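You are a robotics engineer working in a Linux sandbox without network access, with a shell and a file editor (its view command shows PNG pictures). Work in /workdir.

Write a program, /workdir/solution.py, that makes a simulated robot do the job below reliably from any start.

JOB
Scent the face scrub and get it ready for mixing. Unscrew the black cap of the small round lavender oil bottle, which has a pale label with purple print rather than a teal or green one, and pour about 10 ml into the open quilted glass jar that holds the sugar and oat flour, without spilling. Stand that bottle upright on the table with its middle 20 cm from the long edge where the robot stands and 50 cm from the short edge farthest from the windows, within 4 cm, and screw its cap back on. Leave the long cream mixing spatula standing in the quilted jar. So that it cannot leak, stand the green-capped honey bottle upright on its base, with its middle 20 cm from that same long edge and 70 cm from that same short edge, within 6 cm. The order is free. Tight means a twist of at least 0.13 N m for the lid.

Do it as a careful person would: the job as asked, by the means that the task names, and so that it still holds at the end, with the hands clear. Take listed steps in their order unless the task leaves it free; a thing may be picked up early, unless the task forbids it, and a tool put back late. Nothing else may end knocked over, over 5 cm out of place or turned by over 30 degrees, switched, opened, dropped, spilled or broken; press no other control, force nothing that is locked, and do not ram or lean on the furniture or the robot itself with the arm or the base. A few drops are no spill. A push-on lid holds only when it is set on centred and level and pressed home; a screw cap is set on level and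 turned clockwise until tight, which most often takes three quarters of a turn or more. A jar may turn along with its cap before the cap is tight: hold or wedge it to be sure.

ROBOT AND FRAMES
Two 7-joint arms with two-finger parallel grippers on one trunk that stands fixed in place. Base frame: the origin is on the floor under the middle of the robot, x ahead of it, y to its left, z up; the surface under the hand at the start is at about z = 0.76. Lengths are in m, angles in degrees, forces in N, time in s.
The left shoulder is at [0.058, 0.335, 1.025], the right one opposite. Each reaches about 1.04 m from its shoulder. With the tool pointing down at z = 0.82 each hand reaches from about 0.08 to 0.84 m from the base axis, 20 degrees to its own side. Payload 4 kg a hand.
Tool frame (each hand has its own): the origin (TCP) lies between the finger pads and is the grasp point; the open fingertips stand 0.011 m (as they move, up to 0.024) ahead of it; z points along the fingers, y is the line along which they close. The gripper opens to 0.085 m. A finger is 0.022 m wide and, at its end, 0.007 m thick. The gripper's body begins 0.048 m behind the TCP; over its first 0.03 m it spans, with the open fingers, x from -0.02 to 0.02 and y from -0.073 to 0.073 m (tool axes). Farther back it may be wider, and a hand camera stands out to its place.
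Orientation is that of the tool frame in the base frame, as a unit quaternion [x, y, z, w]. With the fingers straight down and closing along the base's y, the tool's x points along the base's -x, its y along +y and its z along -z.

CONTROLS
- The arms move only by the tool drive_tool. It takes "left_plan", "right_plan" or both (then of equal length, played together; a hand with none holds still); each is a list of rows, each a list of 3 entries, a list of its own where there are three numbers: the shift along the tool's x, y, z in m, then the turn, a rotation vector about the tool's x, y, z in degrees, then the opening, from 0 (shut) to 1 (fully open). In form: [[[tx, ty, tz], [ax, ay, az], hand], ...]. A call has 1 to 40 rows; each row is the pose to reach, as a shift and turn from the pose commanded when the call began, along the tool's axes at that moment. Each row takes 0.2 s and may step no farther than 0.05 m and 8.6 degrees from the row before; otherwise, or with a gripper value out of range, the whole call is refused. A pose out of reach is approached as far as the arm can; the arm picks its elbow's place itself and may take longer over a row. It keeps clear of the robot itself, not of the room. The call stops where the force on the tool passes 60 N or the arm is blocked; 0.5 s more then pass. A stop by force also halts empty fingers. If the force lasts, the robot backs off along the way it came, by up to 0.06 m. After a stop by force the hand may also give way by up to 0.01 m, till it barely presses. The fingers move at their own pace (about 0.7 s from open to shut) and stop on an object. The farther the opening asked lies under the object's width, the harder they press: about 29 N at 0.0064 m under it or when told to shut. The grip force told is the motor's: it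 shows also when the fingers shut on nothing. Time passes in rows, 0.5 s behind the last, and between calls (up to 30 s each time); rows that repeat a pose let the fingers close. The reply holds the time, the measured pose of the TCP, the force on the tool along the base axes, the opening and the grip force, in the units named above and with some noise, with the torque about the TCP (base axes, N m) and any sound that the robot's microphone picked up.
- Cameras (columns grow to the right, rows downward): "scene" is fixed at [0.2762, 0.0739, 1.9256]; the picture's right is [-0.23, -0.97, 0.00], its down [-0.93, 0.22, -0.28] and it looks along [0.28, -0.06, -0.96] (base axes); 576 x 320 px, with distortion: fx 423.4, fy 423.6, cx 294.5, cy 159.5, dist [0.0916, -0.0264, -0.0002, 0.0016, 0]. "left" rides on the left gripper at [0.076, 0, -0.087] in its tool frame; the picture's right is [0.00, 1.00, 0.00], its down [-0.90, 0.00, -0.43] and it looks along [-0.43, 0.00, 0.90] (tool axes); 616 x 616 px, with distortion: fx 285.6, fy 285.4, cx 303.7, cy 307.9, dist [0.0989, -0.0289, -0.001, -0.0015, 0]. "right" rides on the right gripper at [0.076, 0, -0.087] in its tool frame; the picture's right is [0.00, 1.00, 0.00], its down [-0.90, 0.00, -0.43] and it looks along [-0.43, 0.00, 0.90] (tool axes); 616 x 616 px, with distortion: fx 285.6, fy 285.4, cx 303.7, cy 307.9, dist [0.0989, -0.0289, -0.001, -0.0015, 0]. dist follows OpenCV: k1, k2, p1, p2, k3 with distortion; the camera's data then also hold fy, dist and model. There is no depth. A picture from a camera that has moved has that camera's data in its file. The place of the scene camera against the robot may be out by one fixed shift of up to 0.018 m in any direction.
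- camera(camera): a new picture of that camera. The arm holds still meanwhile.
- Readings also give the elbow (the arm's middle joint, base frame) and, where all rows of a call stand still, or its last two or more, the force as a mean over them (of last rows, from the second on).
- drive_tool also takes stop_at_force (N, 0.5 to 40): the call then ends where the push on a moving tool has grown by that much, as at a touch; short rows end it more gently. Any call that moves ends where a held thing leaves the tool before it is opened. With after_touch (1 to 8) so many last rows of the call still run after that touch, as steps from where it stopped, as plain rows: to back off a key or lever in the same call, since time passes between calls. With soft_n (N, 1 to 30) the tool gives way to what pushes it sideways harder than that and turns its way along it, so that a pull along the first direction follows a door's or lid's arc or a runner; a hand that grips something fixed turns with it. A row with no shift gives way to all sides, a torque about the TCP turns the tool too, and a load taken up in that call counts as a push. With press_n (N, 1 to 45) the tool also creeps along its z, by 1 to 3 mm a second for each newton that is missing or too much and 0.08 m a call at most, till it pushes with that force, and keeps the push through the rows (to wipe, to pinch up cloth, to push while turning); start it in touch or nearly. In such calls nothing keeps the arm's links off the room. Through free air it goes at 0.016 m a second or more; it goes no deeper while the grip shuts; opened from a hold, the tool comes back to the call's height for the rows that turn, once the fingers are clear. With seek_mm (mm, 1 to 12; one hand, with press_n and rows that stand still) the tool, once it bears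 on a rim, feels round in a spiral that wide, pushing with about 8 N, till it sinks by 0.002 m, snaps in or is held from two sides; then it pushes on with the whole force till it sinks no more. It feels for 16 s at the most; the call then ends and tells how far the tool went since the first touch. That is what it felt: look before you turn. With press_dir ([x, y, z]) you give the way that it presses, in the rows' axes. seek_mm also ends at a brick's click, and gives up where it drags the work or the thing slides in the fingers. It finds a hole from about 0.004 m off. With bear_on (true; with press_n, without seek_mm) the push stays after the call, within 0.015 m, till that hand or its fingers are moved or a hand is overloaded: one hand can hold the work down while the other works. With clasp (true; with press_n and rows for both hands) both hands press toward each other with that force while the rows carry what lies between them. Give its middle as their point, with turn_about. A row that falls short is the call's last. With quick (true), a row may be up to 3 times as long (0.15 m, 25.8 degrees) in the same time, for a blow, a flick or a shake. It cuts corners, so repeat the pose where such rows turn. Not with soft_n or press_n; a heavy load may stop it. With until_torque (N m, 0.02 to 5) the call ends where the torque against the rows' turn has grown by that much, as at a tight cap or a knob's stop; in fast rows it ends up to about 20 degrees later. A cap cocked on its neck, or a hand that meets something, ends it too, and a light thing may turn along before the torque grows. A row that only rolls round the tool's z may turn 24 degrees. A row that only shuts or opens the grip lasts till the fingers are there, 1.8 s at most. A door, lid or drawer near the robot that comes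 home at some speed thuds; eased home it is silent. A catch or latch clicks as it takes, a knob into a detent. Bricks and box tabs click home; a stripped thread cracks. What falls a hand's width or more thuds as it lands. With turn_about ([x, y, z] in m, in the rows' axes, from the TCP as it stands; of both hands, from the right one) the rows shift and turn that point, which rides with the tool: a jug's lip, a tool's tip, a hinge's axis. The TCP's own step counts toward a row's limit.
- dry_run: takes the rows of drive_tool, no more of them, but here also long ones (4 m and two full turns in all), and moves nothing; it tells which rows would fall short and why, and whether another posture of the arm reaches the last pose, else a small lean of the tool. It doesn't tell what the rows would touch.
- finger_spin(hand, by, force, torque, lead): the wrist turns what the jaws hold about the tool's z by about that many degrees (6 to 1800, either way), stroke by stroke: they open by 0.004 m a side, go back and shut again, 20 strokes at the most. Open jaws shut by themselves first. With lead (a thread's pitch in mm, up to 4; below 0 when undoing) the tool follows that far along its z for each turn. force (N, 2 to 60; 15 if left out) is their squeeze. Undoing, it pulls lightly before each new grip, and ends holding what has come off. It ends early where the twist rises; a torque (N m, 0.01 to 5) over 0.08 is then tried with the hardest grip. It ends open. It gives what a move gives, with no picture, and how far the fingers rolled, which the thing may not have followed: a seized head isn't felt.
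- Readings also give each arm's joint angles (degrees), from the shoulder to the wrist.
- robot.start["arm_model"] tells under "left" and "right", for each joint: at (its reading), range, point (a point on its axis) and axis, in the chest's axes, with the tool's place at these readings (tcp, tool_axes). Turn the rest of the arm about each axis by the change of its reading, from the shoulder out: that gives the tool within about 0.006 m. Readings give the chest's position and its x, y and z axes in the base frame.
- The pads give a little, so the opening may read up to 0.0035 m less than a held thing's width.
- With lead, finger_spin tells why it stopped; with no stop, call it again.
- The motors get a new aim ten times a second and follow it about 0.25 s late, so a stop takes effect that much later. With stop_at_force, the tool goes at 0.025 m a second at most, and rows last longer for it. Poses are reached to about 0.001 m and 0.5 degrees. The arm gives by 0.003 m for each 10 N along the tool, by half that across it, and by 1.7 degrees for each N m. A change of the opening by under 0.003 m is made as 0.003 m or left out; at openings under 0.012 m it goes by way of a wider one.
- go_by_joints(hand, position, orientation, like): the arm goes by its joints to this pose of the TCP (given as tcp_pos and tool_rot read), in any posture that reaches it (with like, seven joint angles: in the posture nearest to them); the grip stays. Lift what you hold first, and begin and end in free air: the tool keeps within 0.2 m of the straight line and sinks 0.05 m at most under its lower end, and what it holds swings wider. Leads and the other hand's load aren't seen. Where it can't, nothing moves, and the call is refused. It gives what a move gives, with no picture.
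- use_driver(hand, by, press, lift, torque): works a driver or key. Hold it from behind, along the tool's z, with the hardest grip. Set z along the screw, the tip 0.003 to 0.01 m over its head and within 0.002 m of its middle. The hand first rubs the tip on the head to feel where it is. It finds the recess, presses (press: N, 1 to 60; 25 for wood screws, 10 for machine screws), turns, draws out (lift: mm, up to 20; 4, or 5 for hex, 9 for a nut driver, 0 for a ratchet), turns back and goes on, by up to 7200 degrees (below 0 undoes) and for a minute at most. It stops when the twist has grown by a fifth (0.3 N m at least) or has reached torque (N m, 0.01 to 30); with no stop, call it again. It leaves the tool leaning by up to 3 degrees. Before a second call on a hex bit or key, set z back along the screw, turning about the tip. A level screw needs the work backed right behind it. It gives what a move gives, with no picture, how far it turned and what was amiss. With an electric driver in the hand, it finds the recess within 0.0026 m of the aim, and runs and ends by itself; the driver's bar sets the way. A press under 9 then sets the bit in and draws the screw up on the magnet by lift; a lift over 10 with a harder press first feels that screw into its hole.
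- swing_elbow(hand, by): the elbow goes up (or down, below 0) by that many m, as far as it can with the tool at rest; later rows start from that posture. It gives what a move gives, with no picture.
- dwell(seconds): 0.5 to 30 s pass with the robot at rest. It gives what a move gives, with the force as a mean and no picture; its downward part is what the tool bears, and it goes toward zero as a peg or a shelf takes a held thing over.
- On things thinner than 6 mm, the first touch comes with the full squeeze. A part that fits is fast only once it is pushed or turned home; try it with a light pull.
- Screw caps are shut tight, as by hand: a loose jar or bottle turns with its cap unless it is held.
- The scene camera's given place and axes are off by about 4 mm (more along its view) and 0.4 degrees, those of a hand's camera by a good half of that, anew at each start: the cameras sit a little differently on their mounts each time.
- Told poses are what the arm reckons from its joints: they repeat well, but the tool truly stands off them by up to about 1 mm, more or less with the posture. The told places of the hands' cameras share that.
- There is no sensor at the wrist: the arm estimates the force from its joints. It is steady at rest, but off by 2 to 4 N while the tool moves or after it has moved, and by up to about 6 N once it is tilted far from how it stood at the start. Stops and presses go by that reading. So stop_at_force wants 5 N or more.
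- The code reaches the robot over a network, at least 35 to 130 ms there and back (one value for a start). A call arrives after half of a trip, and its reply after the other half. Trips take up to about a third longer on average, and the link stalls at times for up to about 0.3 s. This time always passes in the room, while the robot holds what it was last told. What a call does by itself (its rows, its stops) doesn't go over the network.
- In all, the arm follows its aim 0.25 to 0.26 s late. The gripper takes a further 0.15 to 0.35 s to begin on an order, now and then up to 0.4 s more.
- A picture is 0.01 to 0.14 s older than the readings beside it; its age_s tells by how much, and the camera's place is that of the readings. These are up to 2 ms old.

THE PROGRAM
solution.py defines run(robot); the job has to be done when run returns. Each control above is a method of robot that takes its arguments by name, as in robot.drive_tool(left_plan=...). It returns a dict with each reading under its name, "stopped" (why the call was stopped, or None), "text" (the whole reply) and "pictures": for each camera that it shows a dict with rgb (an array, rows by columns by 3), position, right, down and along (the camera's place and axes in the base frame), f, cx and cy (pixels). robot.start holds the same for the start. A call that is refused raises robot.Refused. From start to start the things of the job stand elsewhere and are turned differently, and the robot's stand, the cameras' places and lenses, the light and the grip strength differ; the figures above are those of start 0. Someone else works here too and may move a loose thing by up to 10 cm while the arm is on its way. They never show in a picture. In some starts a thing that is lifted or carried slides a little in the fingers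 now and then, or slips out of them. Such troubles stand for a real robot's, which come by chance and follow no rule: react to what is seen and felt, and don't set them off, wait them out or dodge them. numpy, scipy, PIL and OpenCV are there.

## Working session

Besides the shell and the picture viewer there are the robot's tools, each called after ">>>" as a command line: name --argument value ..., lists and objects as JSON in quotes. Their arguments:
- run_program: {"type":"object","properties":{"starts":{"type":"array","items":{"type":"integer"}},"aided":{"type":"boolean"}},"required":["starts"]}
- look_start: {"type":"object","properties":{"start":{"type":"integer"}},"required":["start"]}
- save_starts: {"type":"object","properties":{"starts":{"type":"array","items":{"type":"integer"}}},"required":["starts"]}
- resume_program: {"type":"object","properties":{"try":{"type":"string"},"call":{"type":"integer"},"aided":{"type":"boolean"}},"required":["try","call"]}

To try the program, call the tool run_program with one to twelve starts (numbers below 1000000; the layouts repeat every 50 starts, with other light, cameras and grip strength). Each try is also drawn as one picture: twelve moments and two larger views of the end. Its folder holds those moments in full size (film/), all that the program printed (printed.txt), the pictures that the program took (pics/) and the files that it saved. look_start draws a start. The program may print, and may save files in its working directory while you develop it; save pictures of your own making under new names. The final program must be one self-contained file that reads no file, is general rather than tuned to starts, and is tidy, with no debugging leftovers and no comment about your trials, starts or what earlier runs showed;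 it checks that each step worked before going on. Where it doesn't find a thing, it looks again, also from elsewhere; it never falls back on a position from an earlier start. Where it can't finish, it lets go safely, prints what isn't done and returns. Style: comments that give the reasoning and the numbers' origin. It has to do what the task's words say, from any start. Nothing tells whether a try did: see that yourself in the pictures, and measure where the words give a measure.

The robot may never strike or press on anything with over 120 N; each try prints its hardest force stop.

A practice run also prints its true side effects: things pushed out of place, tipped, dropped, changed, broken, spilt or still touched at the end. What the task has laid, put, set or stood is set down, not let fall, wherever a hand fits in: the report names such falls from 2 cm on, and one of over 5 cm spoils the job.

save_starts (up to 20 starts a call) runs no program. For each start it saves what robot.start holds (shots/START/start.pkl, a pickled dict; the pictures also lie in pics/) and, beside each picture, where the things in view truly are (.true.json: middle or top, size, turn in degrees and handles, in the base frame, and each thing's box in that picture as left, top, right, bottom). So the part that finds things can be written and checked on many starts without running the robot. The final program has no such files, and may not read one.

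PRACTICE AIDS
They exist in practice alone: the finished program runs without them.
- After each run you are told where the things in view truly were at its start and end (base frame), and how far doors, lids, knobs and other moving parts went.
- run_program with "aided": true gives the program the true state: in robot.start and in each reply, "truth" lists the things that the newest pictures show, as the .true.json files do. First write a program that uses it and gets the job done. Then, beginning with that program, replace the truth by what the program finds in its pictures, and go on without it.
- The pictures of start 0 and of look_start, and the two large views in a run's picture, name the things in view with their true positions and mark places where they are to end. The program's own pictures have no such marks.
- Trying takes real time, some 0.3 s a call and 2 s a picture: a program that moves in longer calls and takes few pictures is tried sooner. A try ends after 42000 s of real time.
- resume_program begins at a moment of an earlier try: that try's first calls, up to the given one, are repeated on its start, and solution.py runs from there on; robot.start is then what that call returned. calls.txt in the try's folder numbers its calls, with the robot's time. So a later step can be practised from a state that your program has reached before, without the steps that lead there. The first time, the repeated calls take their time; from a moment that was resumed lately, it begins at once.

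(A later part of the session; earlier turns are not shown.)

View /workdir/v/a.png

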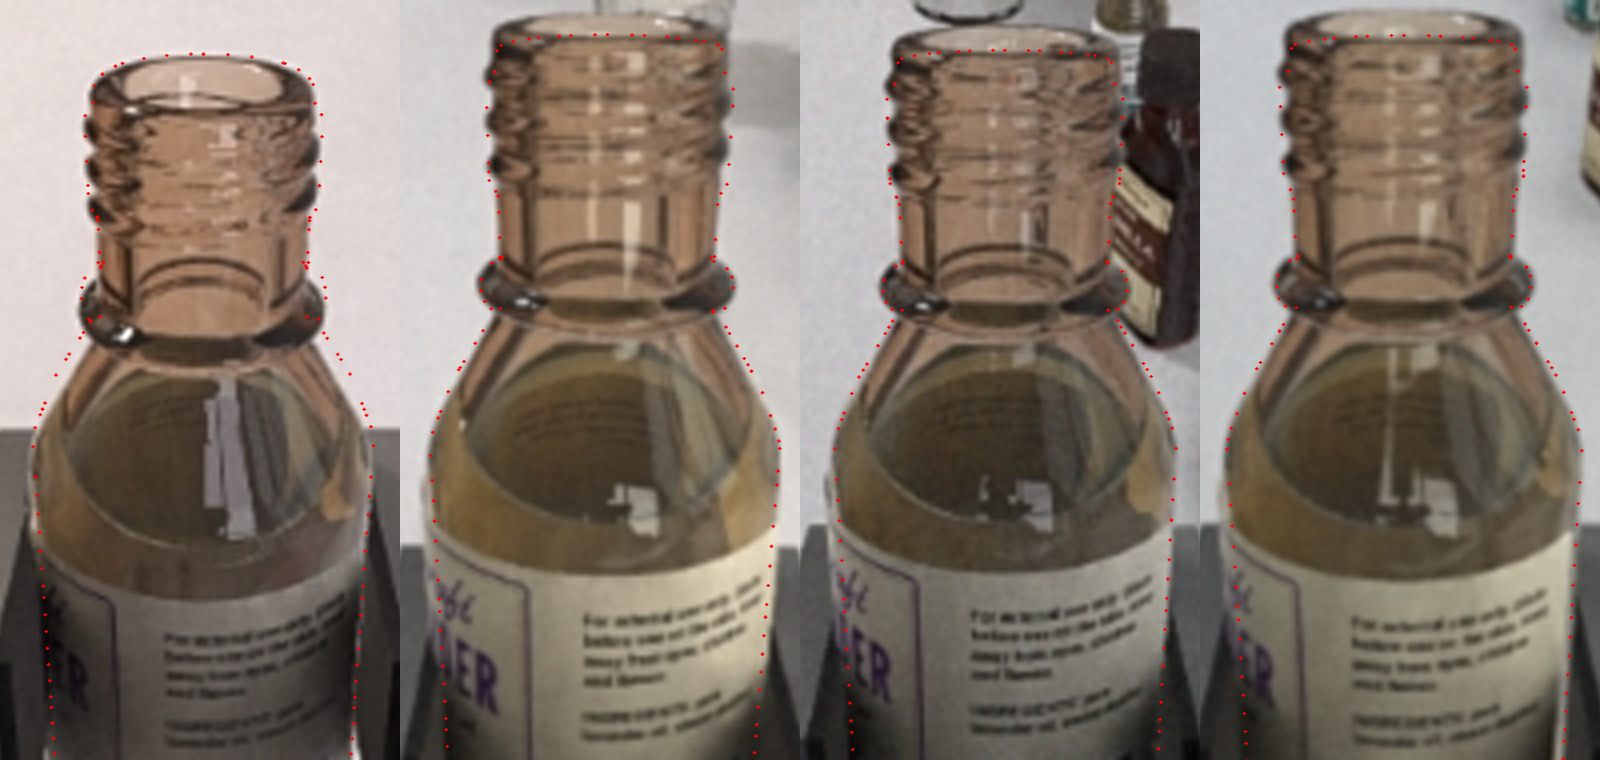

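```bash
cd /workdir; ls; wc -l src/*.py dev/*.py; cat src/a_head.py
```

```text
crop.py
dev
pics
pk.py
runs
sheet.py
shots
show.py
solution.py
src
start0
t.py
t1.py
v
  343 src/a_head.py
  184 src/b_see.py
   24 src/b_stub.py
  118 src/c_move.py
  517 src/d_job.py
   28 src/y_collect.py
   54 src/z_dev.py
   55 dev/base.py
   27 dev/e1.py
   19 dev/e10.py
   16 dev/e11.py
   26 dev/e2.py
   29 dev/e3.py
   14 dev/e4.py
    8 dev/e5.py
   37 dev/e6.py
   15 dev/e7.py
   50 dev/e8.py
   16 dev/e9.py
   56 dev/fake.py
   31 dev/fitctl.py
   27 dev/kin.py
   28 dev/pourlib.py
   50 dev/vis.py
 1772 total
"""Scent the face scrub, stand the spatula in it and stand the honey bottle up.

One hand holds the lavender bottle in the air while the other unscrews its cap and keeps
it. The oil is dosed by its level: the bottle is tipped to the angle at which it retains
10 ml less than it holds. Then come the spatula and the honey. Each thing is found with the
hands' cameras, looked at again just before it is touched, and checked after it is let go.

Lengths are in m, angles in degrees, places in the base frame. The sizes of the things and
of the hand were measured with the cameras and the fingers.
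"""
import itertools
from collections import namedtuple
from types import SimpleNamespace

import cv2
import numpy as np
from scipy.spatial.distance import cdist
from scipy.spatial.transform import Rotation

UP = np.array([0.0, 0.0, 1.0])
TABLE = 0.76
CRUISE = 0.885              # 2 cm over the tallest of the bottles, jars and tubs within reach

# From the task: distances from the near long edge and from the short edge away from the
# windows, which is the one on the robot's left.
OIL_GOAL = (0.20, 0.50)
HONEY_GOAL = (0.20, 0.70)
DOSE = 10.0                 # ml

# Each long thing has a frame of its own whose x points up when the thing stands.
# The oil bottle's origin is the middle of its base.
OIL_RADIUS, MOUTH, LIP_RADIUS = 0.016, 0.080, 0.009
CAP_RADIUS, CAP_FOOT, CAP_TOP = 0.012, 0.065, 0.083
JAR_RADIUS, JAR_HEIGHT = 0.033, 0.101
# The spatula's and the honey bottle's origins are their middles.
SPATULA_HALF, SPATULA_THICK = 0.0875, 0.005
HONEY_BASE, HONEY_TOP, HONEY_WIDE, HONEY_THICK = -0.089, 0.100, 0.076, 0.056


class Trouble(Exception):
    """A step did not work; the message tells what was seen or felt."""


# ---------------------------------------------------------------------------- geometry

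def unit(vector):
    return np.asarray(vector, float) / np.linalg.norm(vector)


def heading(azimuth):
    return np.array([np.cos(np.radians(azimuth)), np.sin(np.radians(azimuth)), 0.0])


def azimuth_of(vector):
    return np.degrees(np.arctan2(vector[1], vector[0]))


def over(place, height):
    """The point at that height above the table, over a place."""
    return np.array([place[0], place[1], TABLE + height])


def apart(a, b):
    """The distance of two places as seen from above."""
    return np.hypot(a[0] - b[0], a[1] - b[1])


def turn(vector):
    return Rotation.from_rotvec(vector, degrees=True).as_matrix()


def turn_vector(matrix):
    return Rotation.from_matrix(matrix).as_rotvec(degrees=True)


def aim(azimuth, dip, roll=0.0):
    """Axes whose z points to the azimuth and dips below the horizon, with x on its upper side.

    For a hand, x is the camera's side. A long thing stands at dip 0 and lies at dip 90.
    """
    cos, sin = np.cos(np.radians(dip)), np.sin(np.radians(dip))
    z = heading(azimuth) * cos - UP * sin
    x = heading(azimuth) * sin + UP * cos
    return np.c_[x, np.cross(z, x), z] @ turn([0, 0, roll])


def pitch(angle):
    """The turn about the line between the pads that makes a hand dip more by that angle."""
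    return turn([0, -angle, 0])


class Pose:
    def __init__(self, place, axes):
        self.place, self.axes = np.asarray(place, float), axes

    def __mul__(self, other):
        return Pose(self.carry(other.place), self.axes @ other.axes)

    def inverse(self):
        return Pose(-self.place @ self.axes, self.axes.T)

    def carry(self, points):
        return np.asarray(points) @ self.axes.T + self.place

    def moved(self, shift):
        return Pose(self.place + shift, self.axes)

    def raised(self, height):
        return self.moved(UP * height)

    def backed(self, distance):
        return self.moved(-self.axes[:, 2] * distance)

    def gap_to(self, other):
        return (np.linalg.norm(other.place - self.place),
                np.linalg.norm(turn_vector(other.axes @ self.axes.T)))


def in_steps(start, poses, step, swing):
    """The way from start through the poses, cut into steps no longer than step and swing."""
    way = []
    for pose in poses:
        shift, angle = pose.place - start.place, turn_vector(pose.axes @ start.axes.T)
        count = int(np.ceil(max(np.linalg.norm(shift) / step, np.linalg.norm(angle) / swing, 1)))
        shares = np.arange(1, count + 1) / count
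        way += [Pose(start.place + shift * share, part @ start.axes)
                for share, part in zip(shares, turn(np.outer(shares, angle)))]
        start = pose
    return way


def by_quarters(start, end):
    """The way to end in quarter turns at most, which fixes the direction of a half turn."""
    return in_steps(start, [end], np.inf, 90)


def rod(start, end, radius):
    """Balls (x, y, z, radius) that fill a rod."""
    count = 2 + int(np.linalg.norm(np.subtract(end, start)) / max(radius * 0.7, 0.008))
    return np.c_[np.linspace(start, end, count), np.full(count, radius)]


def carried(pose, balls):
    return np.c_[pose.carry(balls[:, :3]), balls[:, 3]]


def room_to_posts(balls, posts):
    """The least gap between balls and upright posts (x, y, radius, height of the top)."""
    if not len(posts):
        return np.inf
    posts = np.asarray(posts)
    beside = np.linalg.norm(balls[:, None, :2] - posts[:, :2], axis=2) - posts[:, 2]
    above = balls[:, None, 2] - posts[:, 3]
    gap = np.where((beside > 0) & (above > 0), np.hypot(beside, above), np.maximum(beside, above))
    return (gap - balls[:, 3:]).min()


def lowest(balls):
    return (balls[:, 2] - balls[:, 3]).min()


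# -------------------------------------------------------------------------------- arms

FULL_OPENING = 0.085


def fingertip(width):
    """How far the fingertips stand ahead of the TCP; they swing on links 0.057 m long."""
    return 0.024 - 0.057 + np.sqrt(0.057 ** 2 - (width / 2 - 0.005) ** 2)


def hand_balls(width):
    """The hand up to the wrist, in the tool frame, with the fingers that far apart."""
    half, tip = width / 2, fingertip(width)
    parts = [rod([0, 0, -0.068], [0, 0, -0.09], 0.024), rod([0, 0, -0.125], [0, 0, -0.2], 0.042),
             rod([0, 0, -0.22], [0, 0, -0.31], 0.048),
             rod([0.081, 0, -0.098], [0.04, 0, -0.115], 0.022),                  # camera
             rod([0.062, -0.03, -0.155], [0.062, 0.03, -0.155], 0.02),           # box behind it
             rod([-0.038, 0, -0.094], [-0.038, 0, -0.11], 0.02)]                 # box underneath
    for x, y in itertools.product((-1, 1), repeat=2):
        knuckle = [x * 0.007, y * (half + 0.022), tip - 0.048]
        parts += [rod([x * 0.011, y * half, tip], [x * 0.011, y * (half + 0.007), tip], 0.0),
                  rod([x * 0.008, y * (half + 0.005), tip - 0.006],
                      [x * 0.008, y * (half + 0.011), tip - 0.035], 0.003),
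                  rod(knuckle, [x * 0.007, y * (0.058 + half * 0.15), -0.078], 0.008)]
    return np.concatenate(parts)


def camera_pose(picture):
    return Pose(picture['position'], np.c_[picture['right'], picture['down'], picture['along']])


class Arm:
    """One arm: its last readings, a model of its joints, and the calls that move it."""

    def __init__(self, robot, name):
        self.robot, self.name = robot, name
        self.side = 1 if name == 'left' else -1
        model, chest = robot.start['arm_model'][name], np.array(robot.start['chest position'])
        self.rest, self.limits = np.array(model['at']), np.array(model['range'])
        self.pivots = np.array(model['point']) + chest
        self.shafts = np.array([unit(axis) for axis in model['axis']])
        self.rest_pose = Pose(np.array(model['tcp']) + chest,
                              turn(turn_vector(np.array(model['tool_axes']).T)))
        self.shoulder = self.pivots[1]
        self.load = None        # balls in the tool frame that stand for what the hand holds
        self.read(robot.start)
        self.told_mount = self.mount = self.pose.inverse() * camera_pose(robot.start['pictures'][name])
        self.opening = min(1.0, self.width / FULL_OPENING)

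    def read(self, reply):
        self.pose = Pose(reply[self.name + '_tcp_pos'],
                         Rotation.from_quat(reply[self.name + '_tool_rot']).as_matrix())
        self.joints = np.array(reply[self.name + '_joint angles'], float)
        self.width = reply[self.name + '_gripper_width']
        return reply

    def bearing(self, place):
        """The azimuth of a place as seen from the shoulder."""
        return azimuth_of(np.asarray(place)[:2] - self.shoulder[:2])

    def shape(self):
        hand = hand_balls(self.width)
        return hand if self.load is None else np.r_[hand, self.load]

    def whole(self, joints, shape):
        """Balls in the base frame for the arm in a posture, with a hand of that shape."""
        pose, pivots, _ = self.linkage(joints)
        return np.r_[carried(pose, shape), rod(pivots[5], pivots[3], 0.05),
                     rod(pivots[3], pivots[1], 0.055)]

    def linkage(self, joints):
        """The tool's pose and each joint's place and axis in a posture."""
        turns = turn(self.shafts * (joints - self.rest)[:, None])
        axes, shift, pivots, shafts = np.eye(3), np.zeros(3), [], []
        for pivot, shaft, joint_turn in zip(self.pivots, self.shafts, turns):
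            pivots.append(axes @ pivot + shift)
            shafts.append(axes @ shaft)
            axes = axes @ joint_turn
            shift = pivots[-1] - axes @ pivot
        return Pose(shift, axes) * self.rest_pose, np.array(pivots), np.array(shafts)

    def toward(self, joints, goal, elbow_lift=0.0):
        """One step of least joint motion to the goal, as the robot's own controller takes it."""
        pose, pivots, shafts = self.linkage(joints)
        lever = 0.3             # the hand's length weighs turns against shifts
        error = np.r_[goal.place - pose.place,
                      lever * np.radians(turn_vector(goal.axes @ pose.axes.T))]
        jacobian = np.r_[np.cross(shafts, pose.place - pivots).T, lever * shafts.T]
        inverse = np.linalg.solve(jacobian @ jacobian.T + 1e-4 * np.eye(6), jacobian).T
        lift = np.r_[np.cross(shafts[:3], pivots[3] - pivots[:3])[:, 2] * elbow_lift, np.zeros(4)]
        change = np.degrees(lift + inverse @ (error - jacobian @ lift))
        return joints + change / max(1.0, np.abs(change).max() / 20), np.linalg.norm(error)

    def is_easy(self, joints):
        """No joint is near its limit and the elbow is not quite straight."""
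        return (joints[3] > 10 and (joints > self.limits[:, 0] + 4).all()
                and (joints < self.limits[:, 1] - 4).all())

    def may_reach(self, poses):
        """A quick test: the wrist, 0.31 m behind the TCP, lies within the elbow's range."""
        return all(0.26 < np.linalg.norm(pose.backed(0.3095).place - self.shoulder) < 0.731
                   for pose in poses)

    def postures_for(self, pose):
        """Joint angles for the pose: elbow up first, then swung to either side."""
        bends = (30.0, -40.0) if pose.axes[2, 2] < -0.6 else (-40.0, 30.0)
        for swing, bend in itertools.product((0, 40, -40), bends):
            joints = np.array([0, 20, 0, 100, 0, bend, 0.0])
            for count in range(50):
                joints, error = self.toward(joints, pose, 0.5 if count < 40 else 0.0)
                joints[2] += swing * (count == 40)
            joints = (joints + 180) % 360 - 180
            if error < 0.001 and self.is_easy(joints):
                yield joints

    def follow(self, joints, poses):
        """The postures the arm would pass through on that way, or None if it would stick."""
        postures = []
        for pose in in_steps(self.linkage(joints)[0], poses, 0.025, 5):
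            for _ in range(4):
                joints, error = self.toward(joints, pose)
                if error < 0.008:
                    break
            if error >= 0.008 or not self.is_easy(joints):
                return None
            postures.append(joints)
        return postures

    def drive(self, rows, **options):
        return self.read(self.robot.drive_tool(**{self.name + '_plan': rows}, **options))

    def move(self, *poses, step=0.04, swing=8.0, opening=None, touch=None):
        """Go through the poses, one step each 0.2 s. With touch, tell whether it was felt."""
        if opening is not None:
            self.opening = opening
        options = {'stop_at_force': touch} if touch else {}
        way = in_steps(self.pose, poses, step, swing)
        while way:
            part, way = way[:40], way[40:]
            rows = [self.pose.inverse() * pose for pose in part]
            stopped = self.drive([[row.place.tolist(), turn_vector(row.axes).tolist(), self.opening]
                                  for row in rows], **options)['stopped']
            if stopped and touch:
                return True
            distance, angle = self.pose.gap_to(part[-1])
            if stopped or distance > 0.015 or angle > 5:
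                raise Trouble(f'the {self.name} hand ended {distance:.3f} m and {angle:.0f} '
                              f'degrees off its aim ({stopped or "no stop was told"})')
            way = in_steps(self.pose, way[:1], 0.049, 8.5) + way[1:]
        return False

    def settle(self, pose):
        """Take out what a long move has left of an error."""
        distance, angle = self.pose.gap_to(pose)
        if distance > 0.001 or angle > 0.7:
            self.move(pose)

    def roll_to(self, axes):
        """Roll about the tool's z to these axes, the way round that unwinds the wrist."""
        sense = np.sign(self.linkage(self.joints)[2][6] @ self.pose.axes[:, 2])
        angle = min(turn_vector(self.pose.axes.T @ axes)[2] + np.array([-360, 0, 360]),
                    key=lambda angle: abs(self.joints[6] + sense * angle))
        self.move(*[self.pose * Pose([0, 0, 0], turn([0, 0, angle * share])) for share in (0.3, 0.6, 1)])

    def grip(self, opening):
        self.opening = opening
        self.drive([[[0, 0, 0], [0, 0, 0], opening]])
        if opening > 0:
            self.load = None

    def holds(self, least, most):
        return self.opening == 0 and least < self.width < most

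    def go_by_joints(self, pose, joints):
        try:
            reply = self.robot.go_by_joints(
                hand=self.name, position=pose.place.tolist(), like=joints.tolist(),
                orientation=Rotation.from_matrix(pose.axes).as_quat().tolist())
        except self.robot.Refused as refusal:
            raise Trouble(f'the {self.name} arm would not change its posture: {refusal}')
        if self.read(reply)['stopped']:
            raise Trouble(reply['stopped'])
```

```bash
cd /workdir; cat src/b_see.py; cat src/b_stub.py
```

```text
# ------------------------------------------------------------------------------ seeing

class View:
    """A picture from a hand's camera, as layers that can be read at points in space.

    The layers are differences of logarithms against the white table, so that neither the
    exposure nor a colour cast shows in them.
    """

    def __init__(self, picture, arm):
        self.arm, self.tool = arm, camera_pose(picture) * arm.told_mount.inverse()
        self.focal = np.array([picture['f'], picture.get('fy', picture['f'])])
        self.centre = np.array([picture['cx'], picture['cy']])
        self.distortion = picture.get('dist', np.zeros(5))
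        colour = np.log(cv2.GaussianBlur(picture['rgb'].astype(np.float32), (0, 0), 0.7) + 6)
        pixels = colour[::4, ::4].reshape(-1, 3)
        bright = pixels[pixels.min(axis=1) >= np.percentile(pixels.min(axis=1), 60)]
        red, green, blue = np.moveaxis(colour - np.median(bright, axis=0), 2, 0)
        dark = -(red + green + blue) / 3
        self.layers = {'dark': dark, 'yellow': (red + green) / 2 - blue, 'green': green - (red + blue) / 2,
                       'red': red - green,
                       'line': cv2.morphologyEx(dark, cv2.MORPH_TOPHAT, np.ones((7, 7), np.uint8))}
        self.free = np.ones(dark.shape, np.float32)
        self.hide_hand(self.tool, arm.width)

    @property
    def camera(self):
        return self.tool * self.arm.mount

    def pixels(self, points):
        local = self.camera.inverse().carry(points)
        x, y = np.moveaxis(local[..., :2] / np.maximum(local[..., 2:], 0.005), -1, 0)
        k1, k2, p1, p2, k3 = self.distortion
        r2 = np.minimum(x * x + y * y, 3.0)     # beyond the picture's corners the lens model folds back
        radial = 1 + r2 * (k1 + r2 * (k2 + r2 * k3))
        return self.centre + self.focal * np.stack(
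            [x * radial + 2 * p1 * x * y + p2 * (r2 + 2 * x * x),
             y * radial + 2 * p2 * x * y + p1 * (r2 + 2 * y * y)], axis=-1)

    def hide(self, points):
        """Leave out what the hull of these points covers."""
        hull = cv2.convexHull(np.clip(self.pixels(points), -5000, 5000).astype(np.int32))
        cv2.fillConvexPoly(self.free, hull, 0)

    def hide_hand(self, tool, width):
        half, tip = width / 2, fingertip(width)
        for side in (-1, 1):
            pad = itertools.product((-0.012, 0.012), (half - 0.0005, half + 0.012), (tip + 0.001, tip - 0.04))
            links = itertools.product((-0.019, 0.019), ((half + 0.003, tip - 0.04), (half + 0.03, tip - 0.045),
                                                        (0.005, -0.07), (0.07, -0.07)))
            for corners in (list(pad), [(x, y, z) for x, (y, z) in links]):
                self.hide(tool.carry(np.array(corners) * [1, side, 1]))
        self.hide(tool.carry(list(itertools.product((-0.03, 0.03), (-0.04, 0.04), (-0.055, -0.08)))))

    def read(self, layer, points):
        """A layer's values at an (n, m, 3) array of points, and whether each point is in sight."""
        where = self.pixels(points).astype(np.float32)
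        return [cv2.remap(image, where, None, cv2.INTER_LINEAR) for image in (self.layers[layer], self.free)]


# What a thing looks like is told by marks: a layer should be higher by `full` at the inner points
# than at the outer ones, or than on the table where there are none. More than that earns no more,
# so that one strong edge of something else cannot make up for the rest.
Mark = namedtuple('Mark', 'layer full inner outer weight', defaults=(None, 1.0))


def edge(layer, full, points, normals, gap, weight=1.0):
    return Mark(layer, full, points - normals * gap, points + normals * gap, weight)


def agreement(view, marks, places, axes):
    """How well each of many poses shows the marks: 1 at best, 0 if unseen, below 0 if contradicted."""
    total = 0.0
    for mark in marks:
        values, seen = view.read(mark.layer, mark.inner @ np.swapaxes(axes, -1, -2) + places[:, None])
        if mark.outer is not None:
            beside, also = view.read(mark.layer, mark.outer @ np.swapaxes(axes, -1, -2) + places[:, None])
            values, seen = values - beside, seen * also
        total += mark.weight * (np.clip(values / mark.full, -1, 1) * seen).mean(axis=1)
    return total / sum(mark.weight for mark in marks)


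def refine(views, looks, pose, freedoms, gaps):
    """The best pose nearby and its agreement, by a pattern search from coarse to fine.

    looks(eye, gap) gives the marks as seen from an eye in the thing's frame, with edges read
    that far to either side. A freedom is a shift and a turn in the thing's frame, per m of gap.
    """
    pattern = np.array(list(itertools.product((0, -1, 1), repeat=len(freedoms)))) @ np.array(freedoms, float)
    for gap in gaps:
        marks = [looks(pose.inverse().carry(view.camera.place), gap) for view in views]
        for step in (gap, gap / 2.5):
            for _ in range(8):
                places, axes = pose.carry(pattern[:, :3] * step), pose.axes @ turn(pattern[:, 3:] * step)
                scores = np.mean([agreement(view, own, places, axes) for view, own in zip(views, marks)], axis=0)
                best = scores.argmax()
                pose = Pose(places[best], axes[best])
                if best == 0:
                    break
    return scores[best], pose


SHIFTS = np.eye(6)[:3]


def pad_looks(width):
    """The edges of a hand's own pads that its camera sees against what lies beyond them."""
    half, tip = width / 2, fingertip(width)
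    lines = [((0.0105, half + 0.0015, tip - 0.0005), (0.0105, half + 0.006, tip - 0.0005), (0.6, 0, 0.8)),
             ((-0.006, half, tip), (0.006, half, tip), (0, -1, 0)),
             ((-0.011, half, tip - 0.006), (-0.011, half, tip - 0.034), (-0.7, -0.7, 0))]
    return lambda eye, gap: [edge('dark', 2.0, np.linspace(start, end, 12) * [1, side, 1],
                                  np.multiply(normal, [1, side, 1]), gap)
                             for start, end, normal in lines for side in (-1, 1)]


def calibrate(arm, view):
    """Correct the camera's told place on the hand by where it sees the open pads."""
    hidden, view.free = view.free, np.ones_like(view.free)
    score, tool = refine([view], pad_looks(arm.width), view.tool, SHIFTS, (0.004, 0.002, 0.001, 0.0005))
    view.free = hidden
    if score > 0.2:
        arm.mount = tool.inverse() * view.camera
    return score


class Solid:
    """A body lofted along x through rings (x, half width, half thickness), given in mm.

    A power of 2 makes the rings ellipses; a higher one squares them off.
    """

    def __init__(self, rings, power=2.0):
        self.power = power
        self.rings = rings = np.array([(ring + ring[1:])[:3] for ring in rings]) / 1000
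        closed = np.r_[[rings[0] * [1, 0.01, 0.01]], rings, [rings[-1] * [1, 0.01, 0.01]]]
        length = np.r_[0, np.cumsum(np.linalg.norm(np.diff(closed[:, :2], axis=0), axis=1))]
        x, wide, thick = (np.interp(np.arange(0, length[-1], 0.0007), length, column)[:, None]
                          for column in closed.T)
        angles = np.linspace(0, 2 * np.pi, 48, endpoint=False)
        cos, sin = (np.sign(part) * np.abs(part) ** (2 / power) for part in (np.cos(angles), np.sin(angles)))
        self.points = np.stack([x + 0 * cos, wide * cos, thick * sin], axis=-1)
        normals = np.cross(np.roll(self.points, -1, 1) - np.roll(self.points, 1, 1), np.gradient(self.points, axis=0))
        self.normals = normals / np.linalg.norm(normals, axis=-1, keepdims=True)

    def is_crossed(self, eye, points, reach):
        """Whether the line of sight to each point runs through the body, up to reach beyond it."""
        rays = (points - eye) / np.linalg.norm(points - eye, axis=1, keepdims=True)
        x, y, z = np.moveaxis(points[:, None] + rays[:, None] * np.arange(-0.08, reach, 0.002)[:, None], 2, 0)
        wide, thick = (np.interp(x, self.rings[:, 0], column, 1e-9, 1e-9) for column in self.rings.T[1:])
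        return (np.abs(y / wide) ** self.power + np.abs(z / thick) ** self.power < 1).any(axis=1)

    def outline(self, eye, low=-1.0, high=1.0):
        """Points and normals of the body's outline as seen from the eye, between two values of x."""
        both = np.concatenate([self.points, self.normals], axis=-1)
        facing = ((eye - self.points) * self.normals).sum(axis=-1, keepdims=True)
        found = []
        for one, two, here, there in ((both[:-1], both[1:], facing[:-1], facing[1:]),
                                      (both, np.roll(both, 1, 1), facing, np.roll(facing, 1, 1))):
            flips = (here * there < 0)[..., 0] & (one[..., 0] >= low) & (one[..., 0] <= high)
            found.append(one[flips] + (two - one)[flips] * here[flips] / (here - there)[flips])
        found = np.concatenate(found)
        found = found[np.unique(np.round(found[:, :3] / 0.002), axis=0, return_index=True)[1]]
        points, normals = found[:, :3], found[:, 3:] / np.linalg.norm(found[:, 3:], axis=1, keepdims=True)
        outer = ~self.is_crossed(eye, points + normals * 0.001, 0.08)
        return points[outer], normals[outer]

    def face(self, eye, low, high):
        """Points of the surface that the eye sees, between two values of x."""
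        points, normals = self.points[::3].reshape(-1, 3), self.normals[::3].reshape(-1, 3)
        facing = ((eye - points) * normals).sum(axis=1) / np.linalg.norm(eye - points, axis=1)
        points = points[(facing > 0.25) & (points[:, 0] >= low) & (points[:, 0] <= high)]
        points = points[::1 + len(points) // 100]
        return points[~self.is_crossed(eye, points, -0.001)]


OIL_BODY = [(0, 14), (2, 15.6), (47, 15.6), (52, 13.6), (59.5, 9), (60.5, 10.6), (62, 10.6)]
OPEN_OIL = Solid(OIL_BODY + [(63, 8.9), (69, 8.9), (70, 9.6), (77, 9.6), (78, 8.9), (80, 8.7)])
SHUT_OIL = Solid(OIL_BODY + [(63, 8.9), (65, 8.9), (65.2, 12), (82, 12), (83.5, 10.5)])
SPATULA = Solid([(-87.5, 8, 0.5), (-83, 10.3, 0.8), (-42, 10.3, 2), (-28, 4.5, 2.5), (87.5, 7, 2.5)], 4)
HONEY = Solid([(-89, 33, 23), (-84, 37, 27), (40, 37, 27), (50, 35, 26), (60, 28, 22), (68, 17), (73.4, 15),
               (73.5, 18.5), (99, 18.5)], 2.4)


class View:
    def __init__(self, picture, arm): pass
def _t(name): return TRUTH.get(name)
def find_corner(views, near=None):
    if 'corner' not in TRUTH:
        TRUTH['corner'] = np.array(_t('honey bottle')['centre']) - [0.766 - 0.35, -0.009 - 0.65, 0.028]
    return Pose(TRUTH['corner'], np.eye(3))
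def find_jar(views, near=None):
    t = _t('quilted glass jar'); return t and Pose(over(t['centre'], 0), aim(0, 0))
def find_oil(views, near=None):
    t = _t('lavender oil bottle'); return t and Pose(over(t['centre'], 0), aim(0, 0))
def find_spatula(views, near=None):
    t = _t('mixing spatula'); return t and Pose(over(t['centre'], 0.0025), aim(t['yaw'] + 180, 90))
def find_honey(views, near=None):
    t = _t('honey bottle'); return t and Pose(over(t['centre'], 0.028), aim(t['yaw'] + 90, 90))
def find_other_bottles(views, oil):
    c = TRUTH['corner'] - [0.35, 0.65, 0]
    return [(c[0] + 0.75, c[1] + 0.335, 0.016, 0.843), (c[0] + 0.71, c[1] + 0.195, 0.022, 0.865)]
def fit_held_bottle(views, held): return held
def oil_volume(views, held): return 27.0
def tilt_to_keep(v): return 83.0
FINDERS = {'corner': find_corner, 'jar': find_jar, 'oil': find_oil, 'spatula': find_spatula, 'honey': find_honey}
```

```bash
cd /workdir; cat src/c_move.py; cat src/z_dev.py; cat src/build.sh 2>/dev/null || cat build.sh
```

```text
# ---------------------------------------------------------------------------- planning

# A stretch of a plan: the poses, the balls of hand and load, the things that may be touched,
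# the height under which nothing may go, and the least gap to everything else.
Leg = namedtuple('Leg', 'poses shape touches floor margin', defaults=((), -np.inf, 0.012))


class Workspace:
    """Both arms and what stands around them. Finds ways that the joints allow and that are clear."""

    def __init__(self, robot):
        self.robot = robot
        self.left, self.right = Arm(robot, 'left'), Arm(robot, 'right')
        self.posts = {'trunk': [(0.0, 0.0, 0.17, 1.0)]}

    def other(self, arm):
        return self.left if arm is self.right else self.right

    def obstacles(self, leg):
        return np.array([post for name, group in self.posts.items() if name not in leg.touches
                         for post in group])

    def is_promising(self, arm, legs):
        """A quick test of the legs' corners, for reach and with the hand alone."""
        return all(arm.may_reach(leg.poses) for leg in legs) and all(
            room_to_posts(carried(pose, leg.shape), self.obstacles(leg)) >= leg.margin
            for leg in legs for pose in leg.poses)

    def is_clear(self, arm, postures, leg):
        posts, other = self.obstacles(leg), self.other(arm)
        rival = other.whole(other.joints, other.shape())
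        for joints in postures:
            balls = arm.whole(joints, leg.shape)
            if lowest(balls) < leg.floor or room_to_posts(balls, posts) < leg.margin:
                return False
            if 'arm' not in leg.touches and (cdist(balls[:, :3], rival[:, :3])
                                             - balls[:, 3:] - rival[:, 3]).min() < 0.02:
                return False
        return True

    def works(self, arm, joints, legs):
        """Whether the arm can go through the legs from that posture without touching anything."""
        for leg in legs:
            postures = arm.follow(joints, leg.poses)
            if postures is None or not self.is_clear(arm, postures, leg):
                return False
            joints = postures[-1]
        return True

    @staticmethod
    def cruising(pose, shape, extra=0.0):
        """The pose, raised if need be so that the hand and its load clear everything."""
        return pose.raised(max(0.0, CRUISE + 0.002 + extra - lowest(carried(pose, shape))))

    @staticmethod
    def gate(arm, pose):
        """A pose high above, in easy reach, for a change of posture that may sink by 0.05 m."""
        high = pose.raised(max(0.0, 1.04 - pose.place[2]))
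        poses = [high.moved(-heading(arm.bearing(pose.place)) * pull)
                 for pull in (0.0, 0.06, 0.12, 0.18, -0.06)]
        return next((pose for pose in poses if arm.may_reach([pose, pose.raised(0.03)])), high)

    def way_to(self, arm, legs, near=False):
        """How to get to the start of the legs so that they work: a list of moves, or None."""
        goal, shape, touches = legs[0].poses[0], arm.shape(), legs[0].touches
        if near or apart(arm.pose.place, goal.place) < 0.03:
            if self.works(arm, arm.joints, [legs[0]._replace(poses=[goal], shape=shape)] + legs):
                return [(goal, None)]
        for extra in (0.0, 0.04, 0.09):
            rise, arrive = (self.cruising(pose, shape, extra) for pose in (arm.pose, goal))
            level = by_quarters(rise, arrive)
            across = [Leg([rise], shape, tuple(self.posts) + ('arm',)),
                      Leg(level, shape, (), CRUISE - 0.015), Leg([goal], shape, touches)]
            if self.works(arm, arm.joints, across + legs):
                return [(pose, None) for pose in [rise, *level, goal]]
        if arm.load is not None:
            return None
        leave = [self.cruising(arm.pose, shape), self.gate(arm, arm.pose)]
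        enter = [self.gate(arm, goal), self.cruising(goal, shape), goal]
        before = (arm.follow(arm.joints, leave) or [arm.joints])[-1]
        for joints in arm.postures_for(enter[0]):
            if (self.works(arm, joints, [Leg(enter, shape, touches)] + legs)
                    and self.is_clear(arm, np.linspace(before, joints, 20), Leg([], shape, (), CRUISE))):
                return ([(pose, None) for pose in leave] + [(enter[0], joints)]
                        + [(pose, None) for pose in enter[1:]])
        return None

    @staticmethod
    def travel(arm, way, opening=None):
        for by_joints, moves in itertools.groupby(way, lambda move: move[1] is not None):
            moves = list(moves)
            if by_joints:
                arm.go_by_joints(*moves[0])
            else:
                arm.move(*[pose for pose, _ in moves], opening=opening)

    def choose(self, plans, near=False):
        """The first of the plans that works, with the way to its start, or None."""
        for plan in plans:
            if self.is_promising(plan.arm, plan.legs):
                plan.way = self.way_to(plan.arm, plan.legs, near)
                if plan.way:
                    return plan
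        return None

    def go(self, arm, *poses):
        """Take the hand to the first of the poses that it can get to."""
        plan = self.choose(SimpleNamespace(arm=arm, legs=[Leg([pose], arm.shape())]) for pose in poses)
        if plan is None:
            raise Trouble(f'the {arm.name} hand has no clear way to {poses[0].place.round(2)}')
        self.travel(arm, plan.way)

    def park(self, arm):
        """High up on its own side, where the hand is out of the other's way and of all things."""
        self.go(arm, *[Pose([x, arm.side * 0.42, 1.1], aim(azimuth, dip))
                       for x, dip, azimuth in itertools.product((0.42, 0.5), (70, 90), (0, 60, -60))])


# ======================= development wrapper (never part of the final program)
import pickle, sys, time, traceback
TRUTH = {}
LOG = open('log.txt', 'w', buffering=1)
def log(*a): _print(*a, file=LOG)
_print = print
def print(*a, **k):
    log(*a); _print(*a, **k)
class DevRobot:
    def __init__(self, robot):
        self._r, self.start, self.Refused, self.n, self.k, self.last = robot, robot.start, robot.Refused, 0, 0, dict(robot.start)
        self._truth(robot.start)
    def _truth(self, reply):
        t = reply.get('truth', [])
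        if isinstance(t, dict): t = t.get('things', t)
        for x in t:
            name = x['name']
            if name == 'lid':
                name = 'lid%d' % round(x['centre'][1] * 20)
            TRUTH[name] = x
    def __getattr__(self, name):
        def call(**kw):
            f = sys._getframe(1); st = []
            while f and f.f_code.co_name not in ('run', '_run'):
                if f.f_code.co_name not in ('drive', 'look', '<listcomp>', '<genexpr>', '<lambda>'): st.append(f.f_code.co_name)
                f = f.f_back
            reply = getattr(self._r, name)(**kw); self.n += 1
            self._truth(reply)
            if name == 'camera':
                self.k += 1; c = kw['camera']; pic = dict(reply['pictures'][c])
                pic['rgb'] = cv2.imencode('.png', np.ascontiguousarray(pic['rgb']))[1]
                tag = '%03d_%s_%s' % (self.k, st[0] if st else 'x', c[0])
                pickle.dump({'pic': pic, 'camera': c, 'stack': st, 'truth': reply.get('truth'), 'all': dict(TRUTH), 'call': self.n,
                             'read': {k: v for k, v in self.last.items() if k not in ('pictures', 'text', 'truth')}}, open(tag + '.pkl', 'wb'))
                mine = [(x['name'][:8], x['centre'], x['yaw'], x['tilt']) for x in reply.get('truth') or [] if 'centre' in x and x['name'][:5] in ('laven', 'mixin', 'quilt', 'lid') + (('honey',) if x['name'] == 'honey bottle' else ()) and (x['name'] != 'lid' or x['centre'][2] > 0.84)]
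                log('#%d pic %s' % (self.n, tag), ' '.join('%s%s y%d t%d' % (m[0][:3], m[1], m[2], m[3]) for m in mine).replace(', ', ','))
            else:
                self.last.update(reply)
                h = kw.get('hand') or ('left' if 'left_plan' in kw else 'right')
                extra = [l for l in reply['text'].split('\n') if not l.startswith(('left_', 'right_', 'chest', 'clock', 'left joints', 'right joints'))]
                log('#%d t%.0f %s %s %s p%s w%.4f F%s q%s %s' % (self.n, reply['clock'], name[:5], h[0], '<'.join(st[:4]), np.round(reply[h + '_tcp_pos'], 4).tolist(), reply[h + '_gripper_width'],
                      reply[h + '_ft_force'], np.round(reply[h + '_joint angles']).astype(int).tolist(), ' | '.join(extra)[:260]))
            return reply
        return call
VERBOSE = True
_run = run
def run(robot):
    try:
        _run(DevRobot(robot))
    except Exception:
        e = sys.exc_info()[1]; print(repr(e), '<'.join(f.name + ':' + str(f.lineno) for f in traceback.extract_tb(e.__traceback__)[::-1]))

#!/bin/sh
cd /workdir/src; cat a_head.py ${1:-b_stub.py} c_move.py d_job.py z_dev.py > ../solution.py
```

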